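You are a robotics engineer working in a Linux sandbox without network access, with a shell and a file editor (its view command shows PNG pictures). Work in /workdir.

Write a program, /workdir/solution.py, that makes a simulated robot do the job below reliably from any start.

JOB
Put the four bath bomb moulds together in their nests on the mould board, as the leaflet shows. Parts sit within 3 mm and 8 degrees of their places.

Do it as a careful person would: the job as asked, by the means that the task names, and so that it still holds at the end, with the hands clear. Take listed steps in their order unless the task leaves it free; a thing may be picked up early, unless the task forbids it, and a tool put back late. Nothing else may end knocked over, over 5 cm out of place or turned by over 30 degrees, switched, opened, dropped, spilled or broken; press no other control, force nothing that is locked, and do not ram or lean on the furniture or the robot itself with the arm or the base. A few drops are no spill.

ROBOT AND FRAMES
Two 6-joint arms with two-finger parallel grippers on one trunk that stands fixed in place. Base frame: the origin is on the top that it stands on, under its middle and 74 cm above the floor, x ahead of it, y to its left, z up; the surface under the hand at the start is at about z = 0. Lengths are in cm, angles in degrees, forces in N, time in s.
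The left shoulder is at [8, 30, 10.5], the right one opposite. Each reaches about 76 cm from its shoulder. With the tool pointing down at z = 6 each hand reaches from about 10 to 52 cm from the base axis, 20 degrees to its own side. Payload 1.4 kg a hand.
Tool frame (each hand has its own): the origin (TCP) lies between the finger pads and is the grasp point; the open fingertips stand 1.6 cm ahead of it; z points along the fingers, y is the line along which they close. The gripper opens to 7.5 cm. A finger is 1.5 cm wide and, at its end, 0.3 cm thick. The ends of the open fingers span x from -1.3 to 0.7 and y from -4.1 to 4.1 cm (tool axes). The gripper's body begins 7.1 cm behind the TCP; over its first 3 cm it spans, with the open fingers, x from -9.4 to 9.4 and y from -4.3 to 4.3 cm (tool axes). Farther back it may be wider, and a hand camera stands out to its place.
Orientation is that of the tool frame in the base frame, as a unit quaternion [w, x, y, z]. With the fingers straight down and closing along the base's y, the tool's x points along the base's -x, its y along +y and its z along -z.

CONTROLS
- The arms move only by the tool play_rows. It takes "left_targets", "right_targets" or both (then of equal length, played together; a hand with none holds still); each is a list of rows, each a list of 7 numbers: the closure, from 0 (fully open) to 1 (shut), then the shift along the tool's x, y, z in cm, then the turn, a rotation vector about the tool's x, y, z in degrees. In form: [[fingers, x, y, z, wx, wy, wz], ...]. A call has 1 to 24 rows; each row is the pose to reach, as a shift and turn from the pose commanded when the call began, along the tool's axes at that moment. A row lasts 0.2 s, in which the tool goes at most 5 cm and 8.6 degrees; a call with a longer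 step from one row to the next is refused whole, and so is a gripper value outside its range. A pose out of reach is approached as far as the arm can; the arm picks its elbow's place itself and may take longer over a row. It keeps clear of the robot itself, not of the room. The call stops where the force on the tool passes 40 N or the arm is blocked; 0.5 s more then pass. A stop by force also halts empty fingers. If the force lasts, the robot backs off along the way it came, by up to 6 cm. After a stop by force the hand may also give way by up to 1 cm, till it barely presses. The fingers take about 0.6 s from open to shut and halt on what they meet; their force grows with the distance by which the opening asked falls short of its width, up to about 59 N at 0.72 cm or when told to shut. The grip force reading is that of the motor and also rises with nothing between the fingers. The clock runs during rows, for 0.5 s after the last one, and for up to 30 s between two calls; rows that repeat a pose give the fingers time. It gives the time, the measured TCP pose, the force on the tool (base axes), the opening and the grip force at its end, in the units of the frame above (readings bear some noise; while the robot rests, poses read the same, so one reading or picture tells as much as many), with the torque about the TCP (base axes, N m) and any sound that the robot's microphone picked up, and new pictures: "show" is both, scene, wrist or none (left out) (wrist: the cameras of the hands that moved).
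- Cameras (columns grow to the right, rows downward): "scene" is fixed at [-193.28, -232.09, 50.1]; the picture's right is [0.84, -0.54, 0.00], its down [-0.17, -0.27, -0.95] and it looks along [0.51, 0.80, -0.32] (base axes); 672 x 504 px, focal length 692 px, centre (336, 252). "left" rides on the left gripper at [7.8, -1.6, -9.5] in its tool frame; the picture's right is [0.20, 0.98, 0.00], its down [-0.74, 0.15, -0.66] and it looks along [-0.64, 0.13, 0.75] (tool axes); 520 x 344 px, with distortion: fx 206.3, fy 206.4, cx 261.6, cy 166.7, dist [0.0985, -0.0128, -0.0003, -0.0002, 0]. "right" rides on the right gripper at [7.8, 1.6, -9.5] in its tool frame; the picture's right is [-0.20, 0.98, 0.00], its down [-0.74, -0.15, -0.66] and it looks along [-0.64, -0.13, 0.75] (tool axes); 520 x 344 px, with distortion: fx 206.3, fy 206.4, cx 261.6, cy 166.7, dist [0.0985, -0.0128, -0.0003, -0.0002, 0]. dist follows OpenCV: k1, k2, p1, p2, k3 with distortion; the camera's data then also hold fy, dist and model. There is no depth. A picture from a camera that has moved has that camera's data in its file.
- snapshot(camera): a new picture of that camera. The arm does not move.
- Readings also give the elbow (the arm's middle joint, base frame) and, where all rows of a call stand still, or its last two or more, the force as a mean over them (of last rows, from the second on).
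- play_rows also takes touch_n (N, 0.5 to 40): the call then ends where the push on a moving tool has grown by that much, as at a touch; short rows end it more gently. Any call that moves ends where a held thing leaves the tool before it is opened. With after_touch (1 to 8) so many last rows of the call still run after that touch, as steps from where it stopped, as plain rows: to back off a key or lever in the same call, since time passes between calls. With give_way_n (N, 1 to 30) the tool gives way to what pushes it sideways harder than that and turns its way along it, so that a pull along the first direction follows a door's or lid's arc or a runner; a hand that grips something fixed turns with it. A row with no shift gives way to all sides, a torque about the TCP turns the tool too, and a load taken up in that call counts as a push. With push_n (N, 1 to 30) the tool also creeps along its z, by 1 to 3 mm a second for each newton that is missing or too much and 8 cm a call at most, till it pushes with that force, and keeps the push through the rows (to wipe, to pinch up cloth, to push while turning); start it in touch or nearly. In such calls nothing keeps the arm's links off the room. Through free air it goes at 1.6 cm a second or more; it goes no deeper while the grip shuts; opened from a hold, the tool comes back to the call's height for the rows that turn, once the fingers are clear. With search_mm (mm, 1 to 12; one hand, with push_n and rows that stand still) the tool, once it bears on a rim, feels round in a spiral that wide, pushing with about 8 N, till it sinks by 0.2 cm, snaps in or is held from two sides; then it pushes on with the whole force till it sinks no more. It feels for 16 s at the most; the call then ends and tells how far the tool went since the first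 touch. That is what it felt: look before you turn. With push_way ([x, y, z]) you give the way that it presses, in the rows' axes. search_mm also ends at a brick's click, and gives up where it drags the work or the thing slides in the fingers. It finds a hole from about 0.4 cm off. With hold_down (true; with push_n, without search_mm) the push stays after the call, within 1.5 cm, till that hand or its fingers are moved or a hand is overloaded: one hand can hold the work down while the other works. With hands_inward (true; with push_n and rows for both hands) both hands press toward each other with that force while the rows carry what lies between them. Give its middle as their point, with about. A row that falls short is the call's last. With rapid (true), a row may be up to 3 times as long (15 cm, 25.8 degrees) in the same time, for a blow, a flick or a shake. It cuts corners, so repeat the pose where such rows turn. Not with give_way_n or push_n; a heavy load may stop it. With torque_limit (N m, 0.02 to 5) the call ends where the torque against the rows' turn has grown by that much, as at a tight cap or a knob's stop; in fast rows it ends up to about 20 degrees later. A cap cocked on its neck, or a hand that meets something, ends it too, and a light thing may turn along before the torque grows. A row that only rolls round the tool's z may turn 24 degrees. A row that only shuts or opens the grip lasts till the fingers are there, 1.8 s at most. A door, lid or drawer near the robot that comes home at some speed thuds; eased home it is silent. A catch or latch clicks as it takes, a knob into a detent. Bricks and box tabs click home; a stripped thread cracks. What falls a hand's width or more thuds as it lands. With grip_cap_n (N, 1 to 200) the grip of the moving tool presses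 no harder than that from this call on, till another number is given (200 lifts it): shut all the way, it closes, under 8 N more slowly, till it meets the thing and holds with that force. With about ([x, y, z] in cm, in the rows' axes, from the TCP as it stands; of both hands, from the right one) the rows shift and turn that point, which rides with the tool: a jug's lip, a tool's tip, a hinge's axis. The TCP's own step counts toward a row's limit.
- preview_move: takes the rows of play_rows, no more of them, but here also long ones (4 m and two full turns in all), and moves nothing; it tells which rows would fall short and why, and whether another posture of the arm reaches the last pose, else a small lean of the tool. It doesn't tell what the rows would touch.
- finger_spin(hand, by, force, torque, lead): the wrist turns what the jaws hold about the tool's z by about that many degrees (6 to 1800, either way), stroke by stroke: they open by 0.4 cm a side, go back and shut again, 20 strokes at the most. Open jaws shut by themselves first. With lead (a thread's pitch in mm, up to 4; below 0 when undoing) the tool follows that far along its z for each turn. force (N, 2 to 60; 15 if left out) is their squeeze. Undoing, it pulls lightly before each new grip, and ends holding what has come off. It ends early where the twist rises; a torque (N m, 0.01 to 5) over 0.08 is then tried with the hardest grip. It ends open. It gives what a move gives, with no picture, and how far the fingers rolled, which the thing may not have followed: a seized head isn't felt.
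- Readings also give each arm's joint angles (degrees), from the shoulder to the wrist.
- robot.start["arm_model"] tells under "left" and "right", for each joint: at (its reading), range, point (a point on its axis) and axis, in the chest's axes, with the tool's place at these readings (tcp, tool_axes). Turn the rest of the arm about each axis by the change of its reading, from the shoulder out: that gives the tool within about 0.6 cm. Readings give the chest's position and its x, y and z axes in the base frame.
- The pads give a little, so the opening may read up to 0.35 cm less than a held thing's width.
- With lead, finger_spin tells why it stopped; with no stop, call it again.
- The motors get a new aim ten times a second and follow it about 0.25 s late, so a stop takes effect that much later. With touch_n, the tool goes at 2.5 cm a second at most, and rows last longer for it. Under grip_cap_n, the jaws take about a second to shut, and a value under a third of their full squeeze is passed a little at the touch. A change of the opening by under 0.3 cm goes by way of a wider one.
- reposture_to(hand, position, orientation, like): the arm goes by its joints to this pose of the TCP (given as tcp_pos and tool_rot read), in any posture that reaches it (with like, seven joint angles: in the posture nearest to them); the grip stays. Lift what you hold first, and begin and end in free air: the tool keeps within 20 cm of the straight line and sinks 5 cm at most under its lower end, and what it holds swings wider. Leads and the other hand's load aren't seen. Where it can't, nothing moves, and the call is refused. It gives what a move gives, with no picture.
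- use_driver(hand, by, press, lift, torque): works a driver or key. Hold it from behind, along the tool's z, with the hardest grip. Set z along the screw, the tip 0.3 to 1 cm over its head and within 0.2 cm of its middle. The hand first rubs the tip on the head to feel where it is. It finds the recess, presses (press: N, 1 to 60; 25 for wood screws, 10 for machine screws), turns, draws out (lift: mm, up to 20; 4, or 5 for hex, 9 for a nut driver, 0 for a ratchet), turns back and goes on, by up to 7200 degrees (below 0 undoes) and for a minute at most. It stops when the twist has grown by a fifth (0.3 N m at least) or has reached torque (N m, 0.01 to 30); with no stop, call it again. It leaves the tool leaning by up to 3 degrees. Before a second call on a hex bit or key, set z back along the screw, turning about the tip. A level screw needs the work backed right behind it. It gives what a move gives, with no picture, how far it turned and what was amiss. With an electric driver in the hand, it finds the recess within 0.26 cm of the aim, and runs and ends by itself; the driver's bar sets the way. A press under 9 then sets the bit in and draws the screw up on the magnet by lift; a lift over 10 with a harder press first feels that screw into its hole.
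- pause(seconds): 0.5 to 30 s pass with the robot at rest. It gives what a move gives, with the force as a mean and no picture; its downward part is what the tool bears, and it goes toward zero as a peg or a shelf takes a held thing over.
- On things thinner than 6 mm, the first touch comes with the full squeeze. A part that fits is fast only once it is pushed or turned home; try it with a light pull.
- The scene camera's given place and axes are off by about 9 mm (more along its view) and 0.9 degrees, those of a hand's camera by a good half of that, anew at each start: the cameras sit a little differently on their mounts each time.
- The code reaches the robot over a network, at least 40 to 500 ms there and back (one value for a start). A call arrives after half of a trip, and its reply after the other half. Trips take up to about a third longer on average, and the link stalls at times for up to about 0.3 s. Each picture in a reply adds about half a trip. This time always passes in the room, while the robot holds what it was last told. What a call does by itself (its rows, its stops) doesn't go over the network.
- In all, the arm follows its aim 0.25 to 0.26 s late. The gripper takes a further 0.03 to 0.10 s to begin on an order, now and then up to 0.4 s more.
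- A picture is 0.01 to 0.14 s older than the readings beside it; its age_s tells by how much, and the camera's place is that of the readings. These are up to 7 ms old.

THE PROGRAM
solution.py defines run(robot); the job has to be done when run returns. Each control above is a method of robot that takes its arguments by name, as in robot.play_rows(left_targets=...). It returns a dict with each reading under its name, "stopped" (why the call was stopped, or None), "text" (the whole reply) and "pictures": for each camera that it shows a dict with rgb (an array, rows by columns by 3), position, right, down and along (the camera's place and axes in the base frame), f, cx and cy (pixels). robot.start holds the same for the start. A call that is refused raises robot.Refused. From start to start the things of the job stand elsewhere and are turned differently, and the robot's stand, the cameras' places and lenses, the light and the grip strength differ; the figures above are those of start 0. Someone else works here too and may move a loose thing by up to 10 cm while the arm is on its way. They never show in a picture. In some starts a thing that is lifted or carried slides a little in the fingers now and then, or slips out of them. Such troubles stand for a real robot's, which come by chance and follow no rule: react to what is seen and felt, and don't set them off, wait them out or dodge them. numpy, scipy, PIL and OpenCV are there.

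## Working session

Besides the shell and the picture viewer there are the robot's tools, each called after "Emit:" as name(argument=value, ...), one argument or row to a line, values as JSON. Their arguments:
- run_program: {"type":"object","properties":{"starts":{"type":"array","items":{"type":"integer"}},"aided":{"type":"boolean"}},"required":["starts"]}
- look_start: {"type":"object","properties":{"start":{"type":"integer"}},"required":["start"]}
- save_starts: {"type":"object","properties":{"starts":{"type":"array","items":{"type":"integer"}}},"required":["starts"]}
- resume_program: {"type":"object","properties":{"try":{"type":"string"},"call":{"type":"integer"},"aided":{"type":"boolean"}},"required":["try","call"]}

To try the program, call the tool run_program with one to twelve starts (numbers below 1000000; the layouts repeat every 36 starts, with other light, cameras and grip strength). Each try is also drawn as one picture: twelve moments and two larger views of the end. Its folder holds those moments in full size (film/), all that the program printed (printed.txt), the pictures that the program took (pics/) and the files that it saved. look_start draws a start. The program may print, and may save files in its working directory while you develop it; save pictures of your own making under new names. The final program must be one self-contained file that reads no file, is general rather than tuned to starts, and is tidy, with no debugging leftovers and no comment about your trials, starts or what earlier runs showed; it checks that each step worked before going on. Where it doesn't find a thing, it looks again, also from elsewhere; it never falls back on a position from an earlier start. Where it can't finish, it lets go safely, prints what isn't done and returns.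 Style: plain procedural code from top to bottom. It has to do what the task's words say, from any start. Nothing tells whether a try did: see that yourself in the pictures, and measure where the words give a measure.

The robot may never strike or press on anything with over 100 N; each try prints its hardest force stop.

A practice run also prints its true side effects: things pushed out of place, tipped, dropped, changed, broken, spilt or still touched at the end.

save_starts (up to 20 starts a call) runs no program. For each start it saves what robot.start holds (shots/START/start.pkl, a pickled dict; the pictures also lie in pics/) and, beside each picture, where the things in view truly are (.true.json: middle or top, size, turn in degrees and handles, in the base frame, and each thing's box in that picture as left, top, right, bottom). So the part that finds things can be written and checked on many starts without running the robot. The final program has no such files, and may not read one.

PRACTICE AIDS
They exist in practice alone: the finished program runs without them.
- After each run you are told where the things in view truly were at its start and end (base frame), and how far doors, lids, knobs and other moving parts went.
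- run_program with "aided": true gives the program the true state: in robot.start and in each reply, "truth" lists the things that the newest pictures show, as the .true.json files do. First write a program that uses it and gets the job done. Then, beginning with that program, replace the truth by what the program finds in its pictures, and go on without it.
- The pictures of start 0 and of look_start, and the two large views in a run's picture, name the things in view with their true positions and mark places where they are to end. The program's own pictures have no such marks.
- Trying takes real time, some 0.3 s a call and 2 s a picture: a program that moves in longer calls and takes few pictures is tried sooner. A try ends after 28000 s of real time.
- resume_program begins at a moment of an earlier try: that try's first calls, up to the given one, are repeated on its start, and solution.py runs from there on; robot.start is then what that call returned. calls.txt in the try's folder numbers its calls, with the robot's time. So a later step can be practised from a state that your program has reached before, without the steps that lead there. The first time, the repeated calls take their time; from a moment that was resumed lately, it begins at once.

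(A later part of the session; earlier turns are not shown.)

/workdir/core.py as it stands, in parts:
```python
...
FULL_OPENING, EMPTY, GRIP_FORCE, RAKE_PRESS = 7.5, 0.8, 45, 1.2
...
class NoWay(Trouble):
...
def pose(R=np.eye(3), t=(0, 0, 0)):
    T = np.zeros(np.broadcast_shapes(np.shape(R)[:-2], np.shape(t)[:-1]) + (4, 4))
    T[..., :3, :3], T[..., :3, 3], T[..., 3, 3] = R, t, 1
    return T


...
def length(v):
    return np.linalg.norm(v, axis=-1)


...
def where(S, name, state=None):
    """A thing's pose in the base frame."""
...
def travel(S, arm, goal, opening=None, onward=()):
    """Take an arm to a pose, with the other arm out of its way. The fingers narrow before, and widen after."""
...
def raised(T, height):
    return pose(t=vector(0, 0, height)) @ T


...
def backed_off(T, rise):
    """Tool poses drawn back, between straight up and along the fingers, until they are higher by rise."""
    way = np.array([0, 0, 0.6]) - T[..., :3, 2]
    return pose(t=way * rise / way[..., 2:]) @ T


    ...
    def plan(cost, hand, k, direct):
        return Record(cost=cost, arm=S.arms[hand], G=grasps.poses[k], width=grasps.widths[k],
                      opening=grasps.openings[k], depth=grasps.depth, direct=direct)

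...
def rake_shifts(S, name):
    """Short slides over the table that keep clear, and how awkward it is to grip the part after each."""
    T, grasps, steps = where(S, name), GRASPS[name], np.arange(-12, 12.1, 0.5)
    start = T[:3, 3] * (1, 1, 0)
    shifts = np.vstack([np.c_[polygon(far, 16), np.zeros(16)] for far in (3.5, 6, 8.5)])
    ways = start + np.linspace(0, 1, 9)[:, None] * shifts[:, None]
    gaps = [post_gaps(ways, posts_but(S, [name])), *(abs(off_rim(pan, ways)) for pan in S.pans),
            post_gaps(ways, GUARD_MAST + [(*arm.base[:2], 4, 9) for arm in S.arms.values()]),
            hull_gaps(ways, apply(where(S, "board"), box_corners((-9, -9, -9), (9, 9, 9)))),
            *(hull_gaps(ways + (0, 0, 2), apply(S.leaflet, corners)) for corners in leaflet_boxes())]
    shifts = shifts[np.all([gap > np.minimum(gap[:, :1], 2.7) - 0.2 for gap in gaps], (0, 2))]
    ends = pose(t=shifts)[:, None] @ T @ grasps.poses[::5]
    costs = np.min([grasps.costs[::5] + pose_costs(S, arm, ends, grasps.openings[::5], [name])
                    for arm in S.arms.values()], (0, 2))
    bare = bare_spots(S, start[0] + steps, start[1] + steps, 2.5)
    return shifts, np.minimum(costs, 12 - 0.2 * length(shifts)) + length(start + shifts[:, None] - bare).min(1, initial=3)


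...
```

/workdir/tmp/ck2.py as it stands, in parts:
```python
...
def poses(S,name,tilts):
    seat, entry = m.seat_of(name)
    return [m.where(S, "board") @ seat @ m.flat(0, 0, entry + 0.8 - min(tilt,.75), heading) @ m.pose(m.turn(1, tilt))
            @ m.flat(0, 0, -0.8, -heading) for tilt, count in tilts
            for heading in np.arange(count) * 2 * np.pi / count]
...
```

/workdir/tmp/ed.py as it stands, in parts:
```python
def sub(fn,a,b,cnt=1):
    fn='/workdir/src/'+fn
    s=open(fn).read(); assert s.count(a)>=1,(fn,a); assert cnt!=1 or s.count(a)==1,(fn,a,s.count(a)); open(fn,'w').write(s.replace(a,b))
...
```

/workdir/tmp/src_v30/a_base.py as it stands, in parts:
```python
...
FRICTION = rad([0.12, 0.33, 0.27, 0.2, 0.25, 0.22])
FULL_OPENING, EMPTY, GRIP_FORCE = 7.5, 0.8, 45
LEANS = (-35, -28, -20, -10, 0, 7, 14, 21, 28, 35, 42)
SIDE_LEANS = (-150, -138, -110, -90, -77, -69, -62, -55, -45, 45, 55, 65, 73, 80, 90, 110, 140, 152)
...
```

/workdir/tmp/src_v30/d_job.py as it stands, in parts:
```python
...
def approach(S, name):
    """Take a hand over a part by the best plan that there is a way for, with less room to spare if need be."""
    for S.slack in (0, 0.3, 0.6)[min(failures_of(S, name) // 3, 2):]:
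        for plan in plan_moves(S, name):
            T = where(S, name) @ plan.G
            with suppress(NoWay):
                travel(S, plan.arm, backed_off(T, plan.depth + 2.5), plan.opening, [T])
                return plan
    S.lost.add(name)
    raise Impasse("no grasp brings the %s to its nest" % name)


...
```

```bash
cd /workdir; sed -n 276,378p src/d_job.py
```

```text
        for k in np.argsort(costs)[:min(60, np.isfinite(costs).sum())]:
            after = onward + 0.5 * pose_costs(S, arm, pose(t=shifts) @ T[k], 0, [name])
            cost = costs[k] + 0.5 * pose_costs(S, arm, backed_off(T[k:k + 1], 3), 0, [name])[0] + after.min()
            plans.append(Record(cost=cost, arm=arm, G=touches[k], shift=shifts[after.argmin()]))
    return sorted((plan for plan in plans if plan.cost < np.inf), key=lambda plan: plan.cost)


# ---------------------------------------------------------------- picking

def on_board(S):
    return ["board"] + [name for name, thing in S.things.items() if thing.on == "board"]


def move_thing(S, name, on, spread):
    """Note that a part, where it is now, has passed to a hand, the board or the table."""
    under = tool_now(S, S.arms[on]) if on in HANDS else where(S, "board") if on == "board" else np.eye(4)
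    set_thing(S, name, on, inv(under) @ where(S, name), spread)


def approach(S, name):
    """Take a hand over a part by the best plan that there is a way for, if any, with less room to spare if need be."""
    for S.slack in (0, 0.3, 0.6)[min(failures_of(S, name) // 3, 2):]:
        for plan in plan_moves(S, name):
            T = where(S, name) @ plan.G
            with suppress(NoWay):
                travel(S, plan.arm, backed_off(T, plan.depth + 2.5), plan.opening, [T])
                return plan
    return None


def see_part(S, arm, name):
    """Look whether a part that is not held is still there, or near by, and what stands around it."""
    view = look(S, arm)
    S.views.append(view)
    if S.things[name].on == "board":
        seen = (name in observe(S, view, on_board(S)) or name in S.astray
                and locate(S, view, name, [("board", own_pose(S, name), (0.8, 0.8, 5, 8))], WIDE_REACHES, 0.55))
    else:
        guess = ("table", where(S, name), (0.8, 0.8, 5, 8) if name in S.astray else (0.8, 0.25, 0.1, 8))
        seen = (name in find_parts(S, view, [name]) or locate(S, view, name, [guess], WIDE_REACHES, 0.65)
                or name in observe(S, view, [name], (8, 5, 3, 3, 2, 2)))
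        find_parts(S, view, [other for other in ORDER if other != name], 0.85)
        S.pans = [find_pan(S, [view], pan) if abs(off_rim(pan, [centre_of(S, name)])) < 7 else pan for pan in S.pans]
    if not seen:
        raise Lost(name)


def reach_for(S, name):
    """Take shut fingers over an upright part by the best plan to slide it that there is a way for."""
    upright = S.things[name].on == "table" and tilt_of(where(S, name)) < rad(15)
    for S.slack in (0, 0.6) if upright else ():
        for plan in plan_rakes(S, name):
            T = where(S, name) @ plan.G
            with suppress(NoWay):
                travel(S, plan.arm, backed_off(T, 3), 0.1, raised(pose(t=np.outer((0, 1), plan.shift)) @ T, -RAKE_PRESS))
                return plan
    S.lost.add(name)
    raise Impasse("no grasp brings the %s to its nest" % name)


def rake(S, name):
    """Slide a part that no grasp gets at to a better place, with shut fingers pressed on it or hooked into it."""
    plan, planned = reach_for(S, name), where(S, name)
    arm = plan.arm
    S.failed.append((name, arm.hand, plan.G))
    with suppress(Lost):
        see_part(S, arm, name)
    if length(twist(inv(planned) @ where(S, name)) * [1, 1, 1, 5, 5, 5]) > 1.5:
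        return
    T = where(S, name) @ plan.G
    creep(S, arm, raised(T, 0.7), 0.15, 3)
    down, along = np.clip(np.arange(1, 21) / 3, 0, 1), np.clip(np.arange(-4, 16) / 15, 0, 1)
    slide = raised(pose(t=np.outer(along, plan.shift)) @ T, 0.7 - down * (0.7 + RAKE_PRESS))
    play(S, arm, forward(arm, joints_for(S, arm, slide) + arm.sag))
    set_thing(S, name, "table", pose(t=plan.shift) @ where(S, name), (1.5, 0.1, 0.1, 20))
    draw_back(S, arm, 5)
    see_part(S, arm, name)


def pick(S, name):
    """Go over a part, check by sight that all is as planned, grip it and lift it. Gives the arm."""
    for _ in range(4):
        plan, planned = approach(S, name), where(S, name)
        if plan is None:
            rake(S, name)
            continue
        arm, rim = plan.arm, rim_costs(S, name, planned @ plan.G, plan.opening)
        S.failed.append((name, arm.hand, plan.G))
        see_part(S, arm, name)
        change, T = twist(inv(planned) @ where(S, name)), where(S, name) @ plan.G
        room = clearance(S, arm, inverse(arm, T), arm.opening, beside(S, name))[0]
        if (length(change[:3]) < 1.5 and length(change[3:]) < rad(12) and room > -0.25
                and rim_costs(S, name, T, plan.opening) < rim + 1.2):
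            break
        S.failed.pop()
    else:
        raise Trouble("the %s does not keep its place" % name)
    creep(S, arm, backed_off(where(S, name) @ plan.G, plan.depth + 0.6), 0.2, 2)
    if name not in observe(S, look(S, arm), [name]):
        raise Lost(name)
    for tolerance in (0.1, 0.1, 0.12, 0.15, 0.18):
        creep(S, arm, where(S, name) @ plan.G, tolerance, 1)
    set_opening(S, arm, 0)
```

```bash
cd /workdir; cat src/c_move.py
```

```text
# ---------------------------------------------------------------- keeping clear

def other_than(S, arm):
    return S.arms[HANDS[arm.hand == "left"]]


def arm_balls(arm, q, opening):
    """Balls that cover the hand and, after those, the arm: centres, radii and how many are the hand's."""
    (shoulder, elbow, wrist, centre), T = arm_points(arm, q)
    body = np.vstack([BODY_BALLS, (*arm.mount[:3, 3], 2.0)])
    pitch = q[..., 1:4].sum(-1)
    motor = vector(-np.cos(pitch) * np.cos(q[..., 0]), -np.cos(pitch) * np.sin(q[..., 0]), np.sin(pitch))
    links = [centre, centre + 3 * motor, centre + 6.5 * motor, wrist, (2 * wrist + elbow) / 3,
             (wrist + 2 * elbow) / 3, elbow, (elbow + shoulder) / 2]
    points = [apply(T, on_fingers(FINGER_POINTS, opening)), apply(T, body[:, :3]), np.stack(links, -2)]
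    radii = np.r_[np.zeros(2 * len(FINGER_POINTS)), body[:, 3], 3.3, 3.3, 3.3, 3.8, 3.8, 3.8, 5, 4.5]
    return np.concatenate(points, -2), radii, len(radii) - len(links)


def posts_of(S, name):
    """Upright cylinders that cover a part: x, y, radius, top."""
    T, height = where(S, name), HEIGHT[kind_of(name)]
    if tilt_of(T) > 0.2 or name in S.lost:
        x, y, z = centre_of(S, name)
        return [(x, y, 3.8, z + 3)]
    x, y, z = T[:3, 3]
    if kind_of(name) == "plunger":
        return [(x, y, 2.5, z + 1.6), (x, y, 1.35, z + height)]
    return [(x, y, 2.5 if kind_of(name) == "base" else 2.9, z + height)]


def posts_but(S, skip):
    """The cylinders of all parts that are neither held nor skipped."""
    return [post for name, thing in S.things.items() if name != "board" and name not in skip
            and thing.on not in HANDS for post in posts_of(S, name)]


def post_gaps(points, posts):
    x, y, radius, top = np.reshape(posts, (-1, 4)).T
    out = np.hypot(points[..., :1] - x, points[..., 1:2] - y) - radius
    up = points[..., 2:] - top
    gaps = np.hypot(np.maximum(out, 0), np.maximum(up, 0)) + np.minimum(np.maximum(out, up), 0)
    return gaps.min(-1, initial=99)


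def hull_gaps(points, corners):
    planes = ConvexHull(corners).equations
    return (points @ planes[:, :3].T + planes[:, 3]).max(-1)


def load_points(S, arm):
    """Points round the bottom and the top of the held part, and as far down as it may droop, in the tool frame."""
    kind = kind_of(arm.held)
    rings = [np.c_[polygon(2.8, 10), np.zeros(10)],
             np.c_[polygon(1.3 if kind == "plunger" else 2.8, 6), np.full(6, HEIGHT[kind])]]
    points = apply(own_pose(S, arm.held), np.vstack(rings))
    return np.vstack([points, points + (0, 0, arm.droop)])


def body_gaps(S, arm, points, on_hand):
    """How far points of an arm are from the mast and the feet of the arms."""
    posts = [(-0.5, 0, 3.5, 99), (-0.9, 0, 7, 4.6), (*other_than(S, arm).base[:2], 8, 16)]
    own = post_gaps(points, [(*arm.base[:2], 6, 15)]) + 99 * (np.arange(points.shape[-2]) >= on_hand)
    return np.minimum(post_gaps(points, posts), own)


def guard_gaps(S, arm, q, opening):
    """About how far a hand is from where the robot's guard would stop it, at these joint readings."""
    (shoulder, elbow, _, _), T = arm_points(arm, q)
    balls = np.vstack([GUARD_BALLS, (*arm.mount[:3, 3] + (0.6, 0, -1.7), 3.45)])
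    points = np.concatenate([apply(T, on_fingers(FINGER_POINTS[:8], opening)), apply(T, balls[:, :3])], -2)
    posts = [(*other_than(S, arm).base[:2], 3.9, 11)] + GUARD_MAST
    posts += [(*each.base[:2] + (0, y), 2.7, 5.1) for each in S.arms.values() for y in (-7.1, -3.5, 0, 3.5, 7.1)]
    way, off = (elbow - shoulder)[..., None, :] / UPPER_ARM, points - shoulder[..., None, :]
    upper_arm = length(off - way * np.maximum((off * way).sum(-1, keepdims=True), -0.3)) - 2.95
    return (np.minimum(post_gaps(points, posts), upper_arm) - np.r_[[2.0] * 16, balls[:, 3]]).min(-1)


def clearance(S, arm, q, opening, skip=(), load=None, other_parked=True):
    """The room left, beyond a safe margin, at these true joint angles; and the lowest point's height."""
    points, radii, on_hand = arm_balls(arm, q, opening)
    floor = np.full(len(radii), 1.0)
    floor[[0, 1, len(FINGER_POINTS), len(FINGER_POINTS) + 1]] = -1.0
    if load is not None:
        points = np.concatenate([apply(forward(arm, q), load), points], -2)
        radii, floor = np.r_[np.zeros(len(load)), radii], np.r_[np.full(len(load), -1.0), floor]
        on_hand += len(load)
    other = other_than(S, arm)
    gaps = [points[..., 2] - floor, (body_gaps(S, arm, points, on_hand) + radii + 1.2) / 2,
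            post_gaps(points, posts_but(S, skip)) - 0.5]
    if "board" not in skip:
        gaps.append(hull_gaps(points, apply(where(S, "board"), box_corners((-9, -9, -5), (9, 9, RIM_TOP)))) - 0.2)
    gaps += [(hull_gaps(points, apply(S.leaflet, corners)) + radii) / 2 - 0.15 for corners in leaflet_boxes()]
    gaps.append(S.leaflet[0, 3] + 22 - points[..., 0])
    other_q = inverse(other, from_polar(other, home_of(other))) if other_parked else other.q
    centres, sizes, _ = arm_balls(other, other_q, other.opening)
    for centre, size in zip(centres[-15:], sizes[-15:]):
        gaps.append(length(points - centre) - size - 4)
    return (np.min(gaps, 0) - radii).min(-1) + S.slack, (points[..., 2] - radii).min(-1)


def joint_room(q):
    return np.minimum(q - JOINT_LOW, JOINT_HIGH - q).min(-1)


def pose_costs(S, arm, T, opening, skip=()):
    """How awkward tool poses are; infinite where out of reach or too near to anything."""
    q, offsets = inverse(arm, T), S.state[arm.slot][:6]
    room = joint_room(q - offsets) - rad(1)
    costs, ok = np.full(room.shape, np.inf), room > 0
    if ok.any():
        q, opening = q[ok], np.broadcast_to(opening, ok.shape)[ok]
        guard = guard_gaps(S, arm, q - offsets, opening) + 0.5 + S.slack
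        gap = np.minimum(clearance(S, arm, q, opening, skip)[0], guard)
        costs[ok] = np.where(gap > 0, 3 * np.exp(-np.maximum(gap, 0) / 0.55) + 1.5 * np.exp(-room[ok] / rad(4))
                             + 0.05 * q[:, 5] ** 2 + 0.3 * q[:, 4] ** 2, np.inf)
    return costs


# ---------------------------------------------------------------- moving

def to_polar(arm, T):
    """A tool pose about the arm's axis: bearing, radius, height, yaw, lean, bank and outward tilt."""
    x, y, _ = T[:3, 3] - arm.base
    bearing = np.arctan2(y, x)
    yaw, pitch, bank = Rotation.from_matrix(turn(2, -bearing) @ T[:3, :3] @ DOWN).as_euler("ZYX")
    return np.array([bearing, np.hypot(x, y), T[2, 3], yaw, -pitch, bank, 0])


def from_polar(arm, polar):
    bearing, radius, z, yaw, lean, bank, tilt = np.moveaxis(np.asarray(polar, float), -1, 0)
    R = turn(2, bearing) @ turn(1, -tilt) @ turn(2, yaw) @ turn(1, -lean) @ turn(0, bank) @ DOWN
    return pose(R, vector(arm.base[0] + radius * np.cos(bearing), arm.base[1] + radius * np.sin(bearing), z))


def polar_gap(a, b):
    return length((b - a) * [(a[1] + b[1]) / 2, 1, 1, 12, 15, 15, 15])


def path_through(arm, corners):
    legs = [np.linspace(a, b, int(polar_gap(a, b) / 1.5) + 2)[1:] for a, b in zip(corners, corners[1:])]
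    return from_polar(arm, np.vstack([corners[:1]] + legs))


def rows_for(arm, poses):
    steps = twist(inv(forward(arm, arm.aim)) @ poses)
    for before, turned in zip(steps[:, 3:], steps[1:, 3:]):
        if length(turned - before) > np.pi:
            turned *= 1 - 2 * np.pi / length(turned)
    rows = np.c_[np.full(len(steps), arm.closure), steps[:, :3], np.degrees(steps[:, 3:])]
    return {arm.hand + "_targets": rows.tolist()}


def kept_from(S, arm, q):
    """Which of these joint commands the robot's own guard would cut short. It is asked only near its body."""
    q = q[np.linspace(0, len(q) - 1, min(len(q), 24)).round().astype(int)]
    points, radii, on_hand = arm_balls(arm, q, arm.opening)
    short = None
    if min((body_gaps(S, arm, points, on_hand) - radii).min(), guard_gaps(S, arm, q, arm.opening).min()) < 3:
        with suppress(S.robot.Refused):
            preview = S.robot.preview_move(**rows_for(arm, forward(arm, q)))
            short = re.search(r"fall short: row ([\d, ]+)", preview["text"])
    return np.isin(np.arange(1, len(q) + 1), list(map(int, re.findall(r"\d+", short[1]))) if short else [])


def clear_paths(S, arm, goal, opening):
    """Paths to a goal that keep clear: first the shortest that are high enough to pass over any part."""
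    a, b = to_polar(arm, tool_now(S, arm)), to_polar(arm, goal)
    load = load_points(S, arm) if arm.held else None
    random, routes, others = np.random.default_rng(0), [[a, b]], []
    for k in range(500):
        height, radius, tilt = random.uniform((8, 18, -0.3), (20, 55, 0.4))
        vias = np.array([a, b])
        vias[:, 1] = np.clip(vias[:, 1], min(radius, 22), radius)
        vias[:, 2] = np.maximum(vias[:, 2], height)
        vias[:, 6] = max(tilt, 0) * (k % 3 > 0)
        if k % 2:
            vias += random.normal(0, (0.15, 3, 1.5, 0.2, 0.1, 0, 0), (2, 7))
        routes.append([a, *vias, b])
    for route in sorted(routes, key=lambda route: sum(map(polar_gap, route, route[1:]))):
        path = path_through(arm, route)
        q = inverse(arm, path)
        room = joint_room(q - S.state[arm.slot][:6])
        if room.min() < min(room[0], room[-1], rad(2)) - 0.005:
            continue
        gap, lowest = clearance(S, arm, q, opening, load=load, other_parked=False)
        way = np.r_[0, np.cumsum(length(np.diff(path[:, :3, 3], axis=0)))]
        spare = gap - np.minimum(1.2, np.minimum(gap[0] + 0.15 * way, gap[-1] + 0.15 * (way[-1] - way)))
        aside = [length(path[:, :2, 3] - path[end, :2, 3]) for end in (0, -1)]
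        above = lowest - np.minimum(7, np.minimum(lowest[0] + 0.6 * aside[0], lowest[-1] + 0.6 * aside[1]))
        if spare.min() > -0.2 and above.min() > -1:
            yield path
        elif spare.min() > -0.2 or gap.min() > min(gap[0], gap[-1], 0) - 0.1:
            others.append((min(spare.min(), -0.2) + 0.1 * min(above.min(), 0), path))
    yield from (path for _, path in sorted(others, key=lambda other: -other[0]))


def plan_path(S, arm, goal, opening, onward=()):
    """A clear path to a goal that the robot's guard lets the arm follow, and go on from to further poses."""
    for _, path in zip(range(12), clear_paths(S, arm, goal, opening)):
        short = kept_from(S, arm, joints_for(S, arm, np.array([*path[1:], *onward])) + arm.sag)
        if not short.any():
            return path
        if short[-1]:
            break
    raise NoWay("there is no clear way for the %s arm" % arm.hand)


def play(S, arm, poses, **options):
    """Play commanded poses as rows. A stop is trouble."""
    try:
        reply = S.robot.play_rows(**rows_for(arm, poses), **options)
    except S.robot.Refused as refusal:
        raise Trouble("a move was refused: %s" % refusal)
    take_readings(arm, reply)
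    arm.aim = inverse(arm, poses[-1])
    if reply["stopped"] or "out of reach" in reply["text"]:
        arm.aim, arm.in_step = arm.q, False
        raise Trouble("the %s arm stopped: %s" % (arm.hand, reply["stopped"] or "it fell short"))
    return reply


def get_in_step(S, arm):
    """Go to a pose given outright, so that the commanded pose is known again."""
    T = raised(forward(arm, arm.aim), 0.3)
    x, y, z, w = Rotation.from_matrix(T[:3, :3]).as_quat()
    try:
        take_readings(arm, S.robot.reposture_to(hand=arm.hand, position=T[:3, 3].tolist(), orientation=[w, x, y, z]))
    except S.robot.Refused:
        return
    arm.aim, arm.in_step = inverse(arm, T), True


def stand(S, arm, **options):
    return play(S, arm, forward(arm, arm.aim)[None], **options)


def look(S, arm):
    return make_view(arm, stand(S, arm, show="wrist")["pictures"][arm.hand])


def set_opening(S, arm, opening):
    arm.closure = float(np.clip(1 - opening / FULL_OPENING, 0, 1))
    stand(S, arm, grip_cap_n=GRIP_FORCE)


def drag(motion):
    """How far the command has to lead the joints against their friction in this motion."""
    return FRICTION * np.tanh(motion / rad(0.15))


def note_sag(arm, motion, trust):
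    """What the joints trail their command by, beyond friction, is sag under their load."""
    arm.sag = np.clip(arm.sag + trust * (arm.aim - arm.q - drag(motion) - arm.sag), -rad(2), rad(2))


def follow(S, arm, path):
    """Run along true tool poses, starting and ending each call gently."""
    q = np.clip(joints_for(S, arm, path) + arm.sag, JOINT_LOW, JOINT_HIGH)
    q += (arm.aim - q[0]) * np.linspace(1, 0, len(q))[:, None]
    steps = twist(inv(forward(arm, q[:-1])) @ forward(arm, q[1:]))
    effort = np.r_[0, np.cumsum(np.maximum(length(steps[:, :3]) / 2.6, length(steps[:, 3:]) / rad(5.2)) + 1e-6)]
    marks = np.linspace(0, effort[-1], int(effort[-1] / 21) + 2)
    for start, end in zip(marks, marks[1:]):
        s = np.linspace(0, 1, int(end - start) + 4)[1:]
        at = start + (end - start) * s * s * (3 - 2 * s)
        play(S, arm, forward(arm, vector(*[np.interp(at, effort, angles) for angles in q.T])))
    note_sag(arm, q[-1] - q[-2], 0.8)


def swing_to(S, arm, polar):
    follow(S, arm, path_through(arm, [to_polar(arm, tool_now(S, arm)), np.array(polar, float)]))


def home_of(arm):
    return np.array([rad(55) * np.sign(arm.base[1]), 22, 19, 0, rad(20), 0, 0])


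def park(S, arm):
    if polar_gap(to_polar(arm, tool_now(S, arm)), home_of(arm)) > 5:
        follow(S, arm, plan_path(S, arm, from_polar(arm, home_of(arm)), arm.opening))


def travel(S, arm, goal, opening=None, onward=()):
    """Take an arm to a pose, with the other arm out of its way. The fingers narrow before, and widen after."""
    park(S, other_than(S, arm))
    fade_wobble(S, arm, joints_for(S, arm, goal))
    opening = opening or arm.opening
    path = plan_path(S, arm, goal, min(opening, arm.opening), onward)
    if opening < arm.opening - 0.1:
        set_opening(S, arm, opening)
    follow(S, arm, path)
    if not arm.in_step:
        get_in_step(S, arm)
    if opening > arm.opening + 0.1 and not arm.held:
        set_opening(S, arm, opening)


def creep(S, arm, goal, tolerance, tries, point=np.eye(4), free=True):
    """Bring a point that rides with the tool straight to a pose close by, making up for sag and friction."""
    wanted = joints_for(S, arm, goal @ inv(point))
    if joint_room(wanted) < -rad(2):
        raise Trouble("the %s arm is at the end of its reach" % arm.hand)
    for _ in range(tries):
        q, start, end = arm.q, forward(arm, arm.q), forward(arm, wanted)
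        step = twist(inv(start) @ end)
        if max(length(((end - start) @ point)[:3, 3] * (1, 1, 0.5)), 4 * length(step[3:])) < tolerance:
            break
        count = min(21, int(max(length(step[:3]) / 0.7, length(step[3:]) / rad(3))) + 1)
        path = inverse(arm, start @ nudge(np.minimum(np.arange(count + 2) / count, 1)[:, None] * step))
        path = np.clip(path + arm.sag + drag(wanted - q), JOINT_LOW, JOINT_HIGH)[count == 1:]
        if count > 1 and kept_from(S, arm, path).any():
            raise Trouble("the %s arm would come too near the robot's body" % arm.hand)
        play(S, arm, forward(arm, path))
        note_sag(arm, arm.q - q, 0.4 * free)


def raised(T, height):
    return pose(t=vector(0, 0, height)) @ T


# ---------------------------------------------------------------- looking round

def sweep(S, arm, bearings, lean):
    """Pictures from a ring so near to the arm's own axis that nothing on the table reaches it."""
    for bearing in bearings:
        swing_to(S, arm, (rad(bearing) * np.sign(arm.base[1]), 22, 19, 0, rad(lean), 0, 0))
        S.views.append(look(S, arm))
    swing_to(S, arm, home_of(arm))


def survey(S):
    """Find the board and the leaflet, and with them the errors of both arms and their cameras."""
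    for arm in S.arms.values():
        swing_to(S, arm, np.r_[to_polar(arm, tool_now(S, arm))[0], home_of(arm)[1:]])
        get_in_step(S, arm)
        swing_to(S, arm, home_of(arm))
    for bearings, lean in (((45, 15, -15, -45, -70), 15), ((30, 0, -30, -58), 28), ((30, 0, -30, -58), 10)):
        for arm in S.arms.values():
            sweep(S, arm, bearings, lean)
            views = [view for view in S.views if view.arm is arm]
            if len(views) == len(bearings):
                fit_mount(arm, views)
                for view in views:
                    view.free = ~gripper_mask(arm, view.opening)
        if sum(find_board(S, view) for view in S.views) and find_leaflet(S):
            return
        S.things = {}
    raise Trouble("the board or the leaflet is not to be seen")


def viewpoints(S, arm, spots):
    """Clear poses to look from, and how well each shows each spot."""
    grid = np.meshgrid(rad(np.arange(-100, 81, 20)) * np.sign(arm.base[1]), (20, 28, 36, 44), (13, 18), rad([-95, -50, 0, 50, 95]),
                       rad([-15, 5, 25]), 0, 0)
    poses = from_polar(arm, np.reshape(grid, (7, -1)).T)
    poses = poses[pose_costs(S, arm, poses, FULL_OPENING) < 0.7]
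    cameras = poses @ arm.mount
    seen = apply(inv(cameras), spots)
    uv = pixels(arm.lens, seen)
    room = cv2.distanceTransform(np.pad(~gripper_mask(arm, FULL_OPENING), 1).astype(np.uint8), cv2.DIST_L2, 3)
    whole = (seen[..., 2] > 1) & (sample(room, uv) > 3.5 * arm.lens.focal[0] / np.maximum(seen[..., 2], 1))
    steep = (cameras[:, 2:3, 3] - spots[:, 2]) / length(seen)
    return poses, whole * np.clip((55 - length(seen)) / 25, 0, 1) * np.clip((steep - 0.25) / 0.3, 0, 1)


def search(S, spots, interest, found, most):
    """Look from one place after another, at what is of most interest, until found(view) says so."""
    options = {hand: viewpoints(S, arm, spots) for hand, arm in S.arms.items()}
    interest = np.array(interest, float)
    for _ in range(most):
        gains = {}
        for hand, (poses, shows) in options.items():
            far = length(twist(inv(tool_now(S, S.arms[hand])) @ poses) * [1, 1, 1, 10, 10, 10])
            gains[hand] = shows @ interest / (1 + far / 150)
        hand = max(gains, key=lambda hand: gains[hand].max(initial=0))
        if gains[hand].max(initial=0) == 0:
            break
        k, (poses, shows) = gains[hand].argmax(), options[hand]
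        interest *= 1 - 0.85 * shows[k]
        shows[length(twist(inv(poses[k]) @ poses) * [1, 1, 1, 10, 10, 10]) < 9] = 0
        try:
            travel(S, S.arms[hand], poses[k], None if S.arms[hand].held else FULL_OPENING)
        except Trouble:
            continue
        S.views.append(look(S, S.arms[hand]))
        if found(S.views[-1]):
            return True
    return False


def table_spots(S):
    """A grid over the part of the table that belongs to the job."""
    x, y = np.reshape(np.meshgrid(np.arange(-40, 18, 3), np.arange(-54, 49, 3)), (2, -1))
    spots = apply(S.leaflet, vector(x, y, 2.0))
    outside = np.min([hull_gaps(spots, apply(S.leaflet, corners)) for corners in leaflet_boxes()], 0) > 1
    feet = [(0, 0, 6, 9)] + [(*arm.base[:2], 6, 9) for arm in S.arms.values()]
    return spots[outside & (post_gaps(spots, feet) > 0)]


def examine(S, name, spot, guesses):
    """Look at a spot from several sides. Tells whether a part is there, in a pose guessed or in any other."""
    options = [(arm, *viewpoints(S, arm, spot[None])) for arm in S.arms.values()]
    arm, poses, shows = max(options, key=lambda option: option[2].sum() * (1 + (option[0] is S.views[-1].arm)))
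    ways = (poses @ arm.mount)[:, :3, 3] - spot
    worth = shows[:, 0] * np.clip(22 / length(ways), 0, 1)
    ways /= length(ways)[:, None]
    views, blobs = [], []
    for _ in range(6):
        if len(views) == 4 or worth.max(initial=0) == 0:
            break
        k = worth.argmax()
        worth *= np.minimum(length(ways - ways[k]), 1)
        with suppress(Trouble):
            travel(S, arm, poses[k], FULL_OPENING)
            view = look(S, arm)
            if guesses and find_in_seat(S, view, name):
                return True
            blob = find_stray(S, view, name, spot)
            if blob is not None and length(blob.at - spot) < 9:
                blobs.append(blob)
            elif not guesses:
                worth *= 0.5 * bool(blobs)
                continue
            views.append(view)
    return len(views) > 1 and find_stance(S, name, views, blobs, guesses)


def examine_mould(S, name):
    """Look whether a part that was last seen over one of the moulds has landed in or on it."""
    for family, at in NEST.items():
        tall = any(HEIGHT[kind_of(other)] > 4 for other in S.done if family_of(other) == family)
        spot = apply(where(S, "board"), [(*at, 7 if tall else 3)])[0]
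        if name in S.things and length((centre_of(S, name) - spot)[:2]) < 4:
            return examine(S, name, spot, cocked_poses(S, name) if family == family_of(name) else [])
    return False


def search_parts(S):
    """Look for upright parts where the pictures so far showed the table least well."""
    spots = table_spots(S)
    interest = np.prod([1 - 0.7 * shown_in(S, view, spots) for view in S.views], 0)

    def found(view):
        find_parts(S, view, ORDER, 0.85)
        return all(name in S.things for name in ORDER)

    search(S, spots, interest, found, 12)


def failures_of(S, name):
    return sum(failed[0] == name for failed in S.failed)


def search_part(S, name):
    """Look for a part, however it lies: first about where it was last seen, then all over the table."""
    spots, examined = table_spots(S), []
    last = np.r_[where(S, name if name in S.things else "board")[:2, 3], 2]
    interest = 1 + 60 * np.exp(-(length(spots - last) / 11) ** 2) * (name in S.things)
    if failures_of(S, name) > 1:
        S.astray.add(name)

    def found(view):
        if len(examined) > 1:
            S.astray.discard(name)
        if name in find_parts(S, view, ORDER, 0.85) or find_in_seat(S, view, name):
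            return True
        blob = find_stray(S, view, name, last)
        if blob is None or blob.reach > 42 or length(spots - blob.at).min() > 7:
            return False
        if len(examined) > 5 or sum(length(blob.at - spot) < 6 for spot in examined) > 1:
            return False
        examined.append(blob.at)
        return examine(S, name, blob.at, [])

    if not (examine_mould(S, name) or search(S, spots, interest, found, 22)):
        raise Impasse("the %s is not to be seen" % name)
    S.lost.discard(name)


def search_board(S):
    """Look for the board about where it was last seen, then farther off."""
    spots = table_spots(S)
    interest = 0.02 + np.exp(-(length(spots - where(S, "board")[:3, 3]) / 13) ** 2)
    if not search(S, spots, interest, lambda view: find_board(S, view), 14):
        raise Impasse("the board is not to be seen")
    S.lost.discard("board")


def shown_in(S, view, spots):
    seen = apply(inv(camera_pose(S, view)), spots)
    free = cv2.erode(view.free.astype(np.uint8), np.ones((41, 41)), borderValue=0)
    return (seen[:, 2] > 1) & (length(seen) < 42) & (sample(free, pixels(view.arm.lens, seen)[None])[0] > 0)


def study_board(S):
    """Look at the board from several sides with each arm, which shows the arms' errors."""
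    spots = apply(where(S, "board"), [(*at, RIM_TOP) for at in NEST.values()])
    for arm in S.arms.values():
        poses, shows = viewpoints(S, arm, spots)
        q, visited = inverse(arm, poses), [view.q for view in S.views if view.arm is arm]
        for _ in range(3):
            novelty = np.min([length((q - other) * [2, 2, 2, 1.5, 1.5, 0.7]) for other in visited], 0)
            worth = np.minimum(novelty, 1.5) * np.maximum(shows.sum(1) - 2.2, 0)
            if worth.max(initial=0) > 0:
                visited.append(q[worth.argmax()])
                try:
                    travel(S, arm, poses[worth.argmax()])
                except Trouble:
                    continue
                S.views.append(look(S, arm))
                find_board(S, S.views[-1])
    find_leaflet(S)
```

```bash
cd /workdir/tmp; grep -n "RAKE_PRESS" ../src/a_base.py; cat > p_v31.py <<'EOF'
from ed import sub
C='../src/c_move.py'; D='../src/d_job.py'; A='../src/a_base.py'
import ed, inspect
print(inspect.getsource(ed))
EOF
python3 p_v31.py; sed -n 1,110p ../src/a_base.py
```

```text
49:FULL_OPENING, EMPTY, GRIP_FORCE, RAKE_PRESS = 7.5, 0.8, 45, 1.2

def sub(fn,a,b,cnt=1):
    fn='/workdir/src/'+fn
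    s=open(fn).read(); assert s.count(a)>=1,(fn,a); assert cnt!=1 or s.count(a)==1,(fn,a,s.count(a)); open(fn,'w').write(s.replace(a,b))
def func(fn,name,new):
    import re
    fn='/workdir/src/'+fn
    s=open(fn).read(); m=re.search(r'^def %s\(.*?(?=^\S|\Z)(?<!\A)'%name,s,re.S|re.M)
    i=s.index('def %s('%name) if s.startswith('def %s('%name) else s.index('\ndef %s('%name)+1
    m=re.compile(r'\n\n\n(?=\S)|\n*\Z').search(s,i)
    open(fn,'w').write(s[:i]+new.strip('\n')+(s[m.start():] if new.strip() else s[m.end():]))

"""Put the four bath bomb moulds together in their nests on the mould board.

The hand cameras find the board, the leaflet and the parts. One Kalman filter, fed by
fitting the known shapes to the picture edges, holds where they are and how each arm's
readings are off. Each part is lined up with its place by sight, lowered and checked.
Lengths are in cm, angles in radians, poses are 4 x 4 matrices.
"""
import re
from contextlib import suppress
from itertools import product
from types import SimpleNamespace as Record

import cv2
import numpy as np
from numpy import radians as rad
from scipy.spatial import ConvexHull
from scipy.spatial.transform import Rotation

HANDS = ("left", "right")
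ORDER = ("star base", "heart base", "star sleeve", "heart sleeve", "hexagon cup", "round cup",
         "hexagon plunger", "round plunger", "star plunger", "heart plunger")

# The moulds, as seen from above with the board upright as in the leaflet.
HEART_HALF = np.array([(0.177, -2.159), (2.181, 0.138), (2.396, 0.754), (2.297, 1.414),
                       (1.873, 1.923), (1.241, 2.159), (0.569, 2.026)])
NEST = {"heart": (-4.31, 4.225), "star": (4.31, 4.3), "round": (-4.31, -4.035), "hexagon": (4.32, -4.015)}
SYMMETRY = {"heart": 1, "star": 5, "round": 12, "hexagon": 6}
HUE = {"heart": (-24, 15), "star": (46, 20), "round": (184, 22), "hexagon": (-98, 22)}
HEIGHT = {"base": 1.4, "sleeve": 4.4, "cup": 4.4, "plunger": 5.4}
BOARD_TOP, RIM_TOP = 1.2, 1.7

# The two pans, which lie on either side in front of the leaflet.
PAN_FLOOR, PAN_RIM, PAN_HALF, PAN_PLACES = 0.4, 1.1, (9.75, 10.5), ((-10.5, -23.5), (-10.5, 23.5))

# The coloured drawings on the leaflet: to the left of its middle, and up along its face.
LEAFLET_TILT = rad(30)
DRAWINGS = {
    "heart": [(1.5, 26.9), (-8.8, 26.9), (6.1, 22.9), (-4.2, 22.8), (16.4, 9.3), (4.1, 11.1), (-10.3, 9.9)],
    "star": [(5.7, 26.9), (-4.8, 26.9), (2.9, 22.0), (-7.5, 21.8), (13.1, 8.5), (-0.9, 9.8), (-15.4, 9.8)],
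    "round": [(-19.2, 26.9), (-13.2, 21.0), (17.6, 6.6), (5.9, 7.6), (-10.3, 4.8)],
    "hexagon": [(-15.1, 26.9), (-16.6, 20.2), (14.3, 5.8), (1.0, 6.4), (-15.4, 4.8)]}

# The arm and the gripper. A finger's y is counted outward from its pad.
UPPER_ARM, FOREARM, FOREARM_BEND, WRIST = 26.4, np.hypot(24.5, 6.0), np.arctan2(6.0, 24.5), 7.41
TOOL_OFFSET = np.array([4.4, 0.0, 16.63])
DOWN = np.diag([-1.0, 1.0, -1.0])
JOINT_LOW, JOINT_HIGH = rad([-135, -80, 20, -88, -88, -118]), rad([135, 118, 172, 88, 88, 118])
FRICTION = rad([0.12, 0.33, 0.27, 0.2, 0.25, 0.22])
FULL_OPENING, EMPTY, GRIP_FORCE, RAKE_PRESS = 7.5, 0.8, 45, 1.2
LEANS = (-35, -28, -20, -10, 0, 7, 14, 21, 28, 35, 42)
SIDE_LEANS = (-150, -138, -110, -90, -77, -69, -62, -55, -45, 45, 55, 65, 73, 80, 90, 110, 140, 152)
RELEASE_TILTS = ((0, 0), (12, 0.7), (21, 1.4), (30, 2.5), (90, 10), (107, 11))
FINGER_EDGES = (([(0.666, 0.416, 0.935), (0.62, 0.787, -1.065), (0.68, 2.162, -4.565)], 1),
                ([(-1.036, 0.031, 0.935), (-2.833, 0.119, -1.065), (-4.924, 0.269, -3.365)], -1))
FINGER_HULL = np.array([(0.8, -0.03, 1.8), (-0.6, -0.03, 1.8), (0.8, 0.45, 1.8), (-0.6, 0.45, 1.8),
                        (0.8, -0.03, -7), (0.8, 3.0, -5.5), (-5.3, -0.03, -3.3), (-9.6, -0.03, -6),
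                        (-9.6, 3.0, -6)])
FINGER_POINTS = np.array([(0.66, 0.3, 1.6), (-0.45, 0.3, 1.6), (0.65, 0.6, 0), (-1.8, 0.4, 0.1),
                          (0.65, 1.2, -2), (-3.3, 0.6, -1.6), (0.68, 2.2, -4.5), (-4.9, 1.0, -3.4),
                          (-7.2, 1.8, -4.6), (0.68, 2.3, -6), (-4.4, 2.3, -5.4), (-9.4, 2.3, -5.6),
                          (-9.4, 0, -5.6), (-1.9, 2.3, -5.2), (-6.9, 2.3, -5.5), (-1.6, 1.5, -3)])
BODY_BALLS = np.array([(-7.4, 2.3, -8, 2.1), (-7.4, -2.3, -8, 2.1), (-1.3, 2.3, -8, 2.1),
                       (-1.3, -2.3, -8, 2.1), (-4.4, 0, -12, 3.2), (3, 0, -11, 1.5)])

# The robot's own guard keeps these wider balls about the hand off the mast, the arms' feet and the upper arm.
GUARD_BALLS = np.array([(x, y, -5.8, 3.9) for x in (-7.4, -0.8) for y in (-4.6, 4.6)] + [(-4.4, 0, -12, 5.2)])
GUARD_MAST = [(-0.4, 0, 4.4, 3.3), (-0.4, 0, 2.1, 8.3), (-0.4, 0, 0, 99)]

# What the filter holds for an arm: joint offsets, sag, tool offset and a passing wobble.
WOBBLE = np.r_[[0.1] * 3, rad([0.3] * 3)]
ARM_SPREAD = np.r_[rad([2.5] * 6), rad([0.8] * 3), [0.2] * 3, rad([0.4] * 3), WOBBLE]

# How many pixels away edges are sought, round by round, for a thing whose pose is only roughly known.
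WIDE_REACHES = (16, 12, 8, 5, 3, 3, 2, 2)


class Trouble(Exception):
    """A step did not work out."""


class Lost(Trouble):
    """A thing is no longer where it was."""


class Impasse(Trouble):
    """A search for a thing, or for a grasp on it, came to nothing."""


class NoWay(Trouble):
    """There is no clear path to a pose."""


# ---------------------------------------------------------------- poses

def turn(axis, angle):
    """Rotation matrices about a coordinate axis."""
    R = np.zeros(np.shape(angle) + (3, 3))
    i, j = (axis + 1) % 3, (axis + 2) % 3
    R[..., axis, axis] = 1
    R[..., i, i] = R[..., j, j] = np.cos(angle)
    R[..., j, i], R[..., i, j] = np.sin(angle), -np.sin(angle)
    return R


def vector(*parts):
    return np.stack(np.broadcast_arrays(*parts), -1)


def pose(R=np.eye(3), t=(0, 0, 0)):
    T = np.zeros(np.broadcast_shapes(np.shape(R)[:-2], np.shape(t)[:-1]) + (4, 4))
```

```bash
cd /workdir/tmp; cat > p_v31.py <<'EOF'
from ed import sub, func
sub('a_base.py', 'FULL_OPENING, EMPTY, GRIP_FORCE, RAKE_PRESS = 7.5, 0.8, 45, 1.2\n',
 'FULL_OPENING, EMPTY, GRIP_FORCE = 7.5, 0.8, 45\n')
sub('a_base.py', '# What the filter holds for an arm:',
 '# Fingers that slide a part aim this far below its top, and it follows them by about this share of the way.\nRAKE_PRESS, RAKE_SHARE = 1.2, 0.8\n\n# What the filter holds for an arm:')
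sub('c_move.py', '''    grid = np.meshgrid(rad(np.arange(-100, 81, 20)) * np.sign(arm.base[1]), (20, 28, 36, 44), (13, 18), rad([-95, -50, 0, 50, 95]),
                       rad([-15, 5, 25]), 0, 0)
''', '''    grid = np.meshgrid(rad(np.arange(-100, 81, 20)) * np.sign(arm.base[1]), (20, 28, 36, 44), (13, 18),
                       rad([-95, -50, 0, 50, 95]), rad([-15, 5, 25]), 0, 0)
''')
sub('d_job.py', 'for far in (3.5, 6, 8.5)])', 'for far in (4.5, 7, 9.5)])')
sub('d_job.py', '''    ends = pose(t=shifts)[:, None] @ T @ grasps.poses[::5]
''', '''    ends = pose(t=RAKE_SHARE * shifts)[:, None] @ T @ grasps.poses[::5]
''')
sub('d_job.py', '''    return shifts, np.minimum(costs, 12 - 0.2 * length(shifts)) + length(start + shifts[:, None] - bare).min(1, initial=3)
''', '''    off_bare = length(start + RAKE_SHARE * shifts[:, None] - bare).min(1, initial=3)
    return shifts, np.minimum(costs, 12 - 0.2 * length(shifts)) + off_bare
''')
sub('d_job.py', '"""Take a hand over a part by the best plan that there is a way for, if any, with less room to spare if need be."""',
 '"""Take a hand over a part by the best plan that there is a way for, with less room to spare if need be."""')
sub('d_job.py', '''            T = where(S, name) @ plan.G
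            with suppress(NoWay):
                travel(S, plan.arm, backed_off(T, 3), 0.1, raised(pose(t=np.outer((0, 1), plan.shift)) @ T, -RAKE_PRESS))
''', '''            ends = pose(t=np.outer((0, 1), plan.shift)) @ where(S, name) @ plan.G
            with suppress(NoWay):
                travel(S, plan.arm, backed_off(ends[0], 3), 0.1, raised(ends, -RAKE_PRESS))
''')
sub('d_job.py', 'pose(t=plan.shift) @ where(S, name), (1.5, 0.1, 0.1, 20))', 'pose(t=RAKE_SHARE * plan.shift) @ where(S, name), (1.5, 0.1, 0.1, 20))')
EOF
python3 p_v31.py; cd ..; export OMP_NUM_THREADS=1 OPENBLAS_NUM_THREADS=1; ./mk.sh; awk 'length>118 {print FILENAME": "FNR": "length}' core.py; python3 tmp/unused.py; rm -rf tmp/src_v31; cp -r src tmp/src_v31; cp core.py tmp/core_v31.py; sed -n 1,30p src/z_dev.py; cat tmp/rk.py | head -40
```

```text
unused def run
['# The moulds, as seen from above with the board upright as in the leaflet.', '# The two pans, which lie on either side in front of the leaflet.', '# The coloured drawings on the leaflet: to the left of its middle, and up along its face.', "# The arm and the gripper. A finger's y is counted outward from its pad.", "# The robot's own guard keeps these wider balls about the hand off the mast, the arms' feet and the upper arm.", '# Fingers that slide a part aim this far below its top, and it follows them by about this share of the way.', '# What the filter holds for an arm: joint offsets, sag, tool offset and a passing wobble.', '# How many pixels away edges are sought, round by round, for a thing whose pose is only roughly known.', '# ---------------------------------------------------------------- poses', '# ---------------------------------------------------------------- shapes', '# ----------------------------------------------------------------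 the arms', '# ---------------------------------------------------------------- what is known', '# ---------------------------------------------------------------- pictures', '# ---------------------------------------------------------------- fitting known shapes', '# ---------------------------------------------------------------- finding things', '# ---------------------------------------------------------------- keeping clear', '# ---------------------------------------------------------------- moving', '# ---------------------------------------------------------------- looking round', '# ---------------------------------------------------------------- planning grasps', '# ---------------------------------------------------------------- picking', '# ---------------------------------------------------------------- placing', '# ---------------------------------------------------------------- the job']


# ================================================================ development hooks
import pickle, time, sys, traceback
np.set_printoptions(precision=2, suppress=True, linewidth=200)
DEV = Record(log=None, calls=[], truth={}, S=None, t0=time.time(), n=0, fits=[], fresh=set(), shots={}, open=None, last=None)


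def say(*a):
    print('[%d]' % len(DEV.calls), *a, file=DEV.log, flush=True)


class Proxy:
    def __init__(self, robot):
        self.r, self.start, self.Refused = robot, robot.start, robot.Refused
        self.note(robot.start)

    def note(self, reply):
        if reply.get('pictures'):
            DEV.fresh = set()
        for t in reply.get('truth') or []:
            o = DEV.truth.get(t['name'])
            if o and DEV.S and 'hose' not in t['name'] and (length(np.subtract(o['centre'], t['centre'])) > .5 or abs(o.get('tilt', 0) - t.get('tilt', 0)) > 8) and t['name'].replace(' mould', '') not in [a.held for a in DEV.S.arms.values()] + [DEV.last]:
                say('MOVED', t['name'], o['centre'], o.get('yaw'), '->', t['centre'], t.get('yaw'), t.get('tilt'))
            DEV.truth[t['name']] = t
            DEV.fresh.add(t['name'])

    def __getattr__(self, name):
        def call(**k):
            if LIMIT and len(DEV.calls) >= LIMIT:
import sys; sys.path.insert(0,'/workdir')
import numpy as np, core as m, rp, time
np.set_printoptions(precision=1,suppress=True,linewidth=200)
for F,c,n in (('033_start193',111,'heart base'),('032_start187',None,'heart base'),('033_start196',83,'heart base')):
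    F='/workdir/runs/'+F; D=rp.run_of(F); ks=sorted(D['shots'])
    if c is None: c=[k for k in ks if k>86 and 'heart base' in D['shots'][k]['after']['things'] and D['shots'][k]['after']['things']['heart base']['T'][0,3]<13][0]
    views=[rp.shot(m,F,k,'after')[1] for k in ks if k<=c]
    S,v=rp.shot(m,F,c,'after'); S.views=views; S.slack=0
    print(F,c,m.where(S,n)[:3,3]); t=time.process_time()
    print('grasps',[(round(p.cost,1),p.arm.hand,p.direct) for p in m.plan_moves(S,n)][:3],time.process_time()-t); t=time.process_time()
    for p in m.plan_rakes(S,n)[:6]:
        T=m.where(S,n)@p.G
        print('  %.1f'%p.cost,p.arm.hand,p.shift[:2],m.to_polar(p.arm,T)[:6]*[57.3,1,1,57.3,57.3,57.3],'guard %.1f'%m.guard_gaps(S,p.arm,m.joints_for(S,p.arm,T),0))
    print(time.process_time()-t)
```

```bash
cd /workdir; export OMP_NUM_THREADS=1 OPENBLAS_NUM_THREADS=1; python3 tmp/rk.py; grep -n "^DROPS\|^RESUME" src/z_dev.py
```

```text
/workdir/runs/033_start193 111 [12.1 25.5  0.1]
grasps [] 0.7831061810000004
  5.5 left [3.6 8.8] [-29.7   9.1   3.1  54.7 -28.   -0. ] guard 1.1
  5.6 left [-3.6 -8.8] [-28.9   9.4   3.1  38.9   0.   -0. ] guard 0.1
  5.7 left [3.6 8.8] [-35.    8.2   3.   75.1 -28.   20. ] guard -0.1
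  5.9 left [3.6 8.8] [-28.6   7.4   3.   53.6 -28.   20. ] guard 0.8
  5.9 left [3.6 8.8] [-29.6   7.2   3.   54.7 -28.   20. ] guard 0.6
  6.0 left [6.5 2.7] [-31.7   8.9   3.1  41.8 -14.   -0. ] guard 0.8
1.2018325689999996
/workdir/runs/032_start187 114 [10.6 32.9  0.3]
grasps [] 0.8758104099999997
  5.7 left [8.8 3.6] [ 38.8   7.1   3.2  46.2 -28.   20. ] guard 0.1
  5.9 left [8.8 3.6] [ 37.4   7.2   3.2  47.6 -28.   20. ] guard 0.1
  6.5 left [6.7 6.7] [ 36.1   7.2   3.2  33.8 -28.   20. ] guard 0.3
  6.5 left [6.7 6.7] [ 37.6   7.    3.2  32.4 -28.   20. ] guard 0.1
  6.9 left [ 8.8 -3.6] [ 15.7   6.6   3.2  24.3 -28.   20. ] guard 0.2
  7.2 left [6.7 6.7] [ 43.    7.7   2.9 -33.    0.  -40. ] guard -0.1
1.2043427380000002
/workdir/runs/033_start196 83 [4.8 4.4 0.4]
grasps [(np.float64(4.9), 'left', True), (np.float64(5.3), 'left', True), (np.float64(5.7), 'right', True)] 1.1516147179999994
  1.9 right [9.5 0. ] [ 88.4  34.4   3.4 -98.2   0.   -0. ] guard 1.4
  2.0 left [9.5 0. ] [-87.5  25.8   3.3  32.6   0.  -20. ] guard 0.9
  2.0 left [9.5 0. ] [-87.4  25.6   3.3  47.5   0.  -20. ] guard 1.4
  2.0 left [9.5 0. ] [-87.4  25.3   3.3  62.6   0.  -20. ] guard 1.7
  2.0 right [9.5 0. ] [88.4 35.   3.3 -8.3 -0.  20. ] guard 2.1
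  2.0 left [9.5 0. ] [-87.6  25.1   3.3  77.7   0.  -20. ] guard 1.7
1.9042122320000008
140:DROPS, SEED, LATE, LIMIT = 0, 0, False, 800
168:RESUME = None
```

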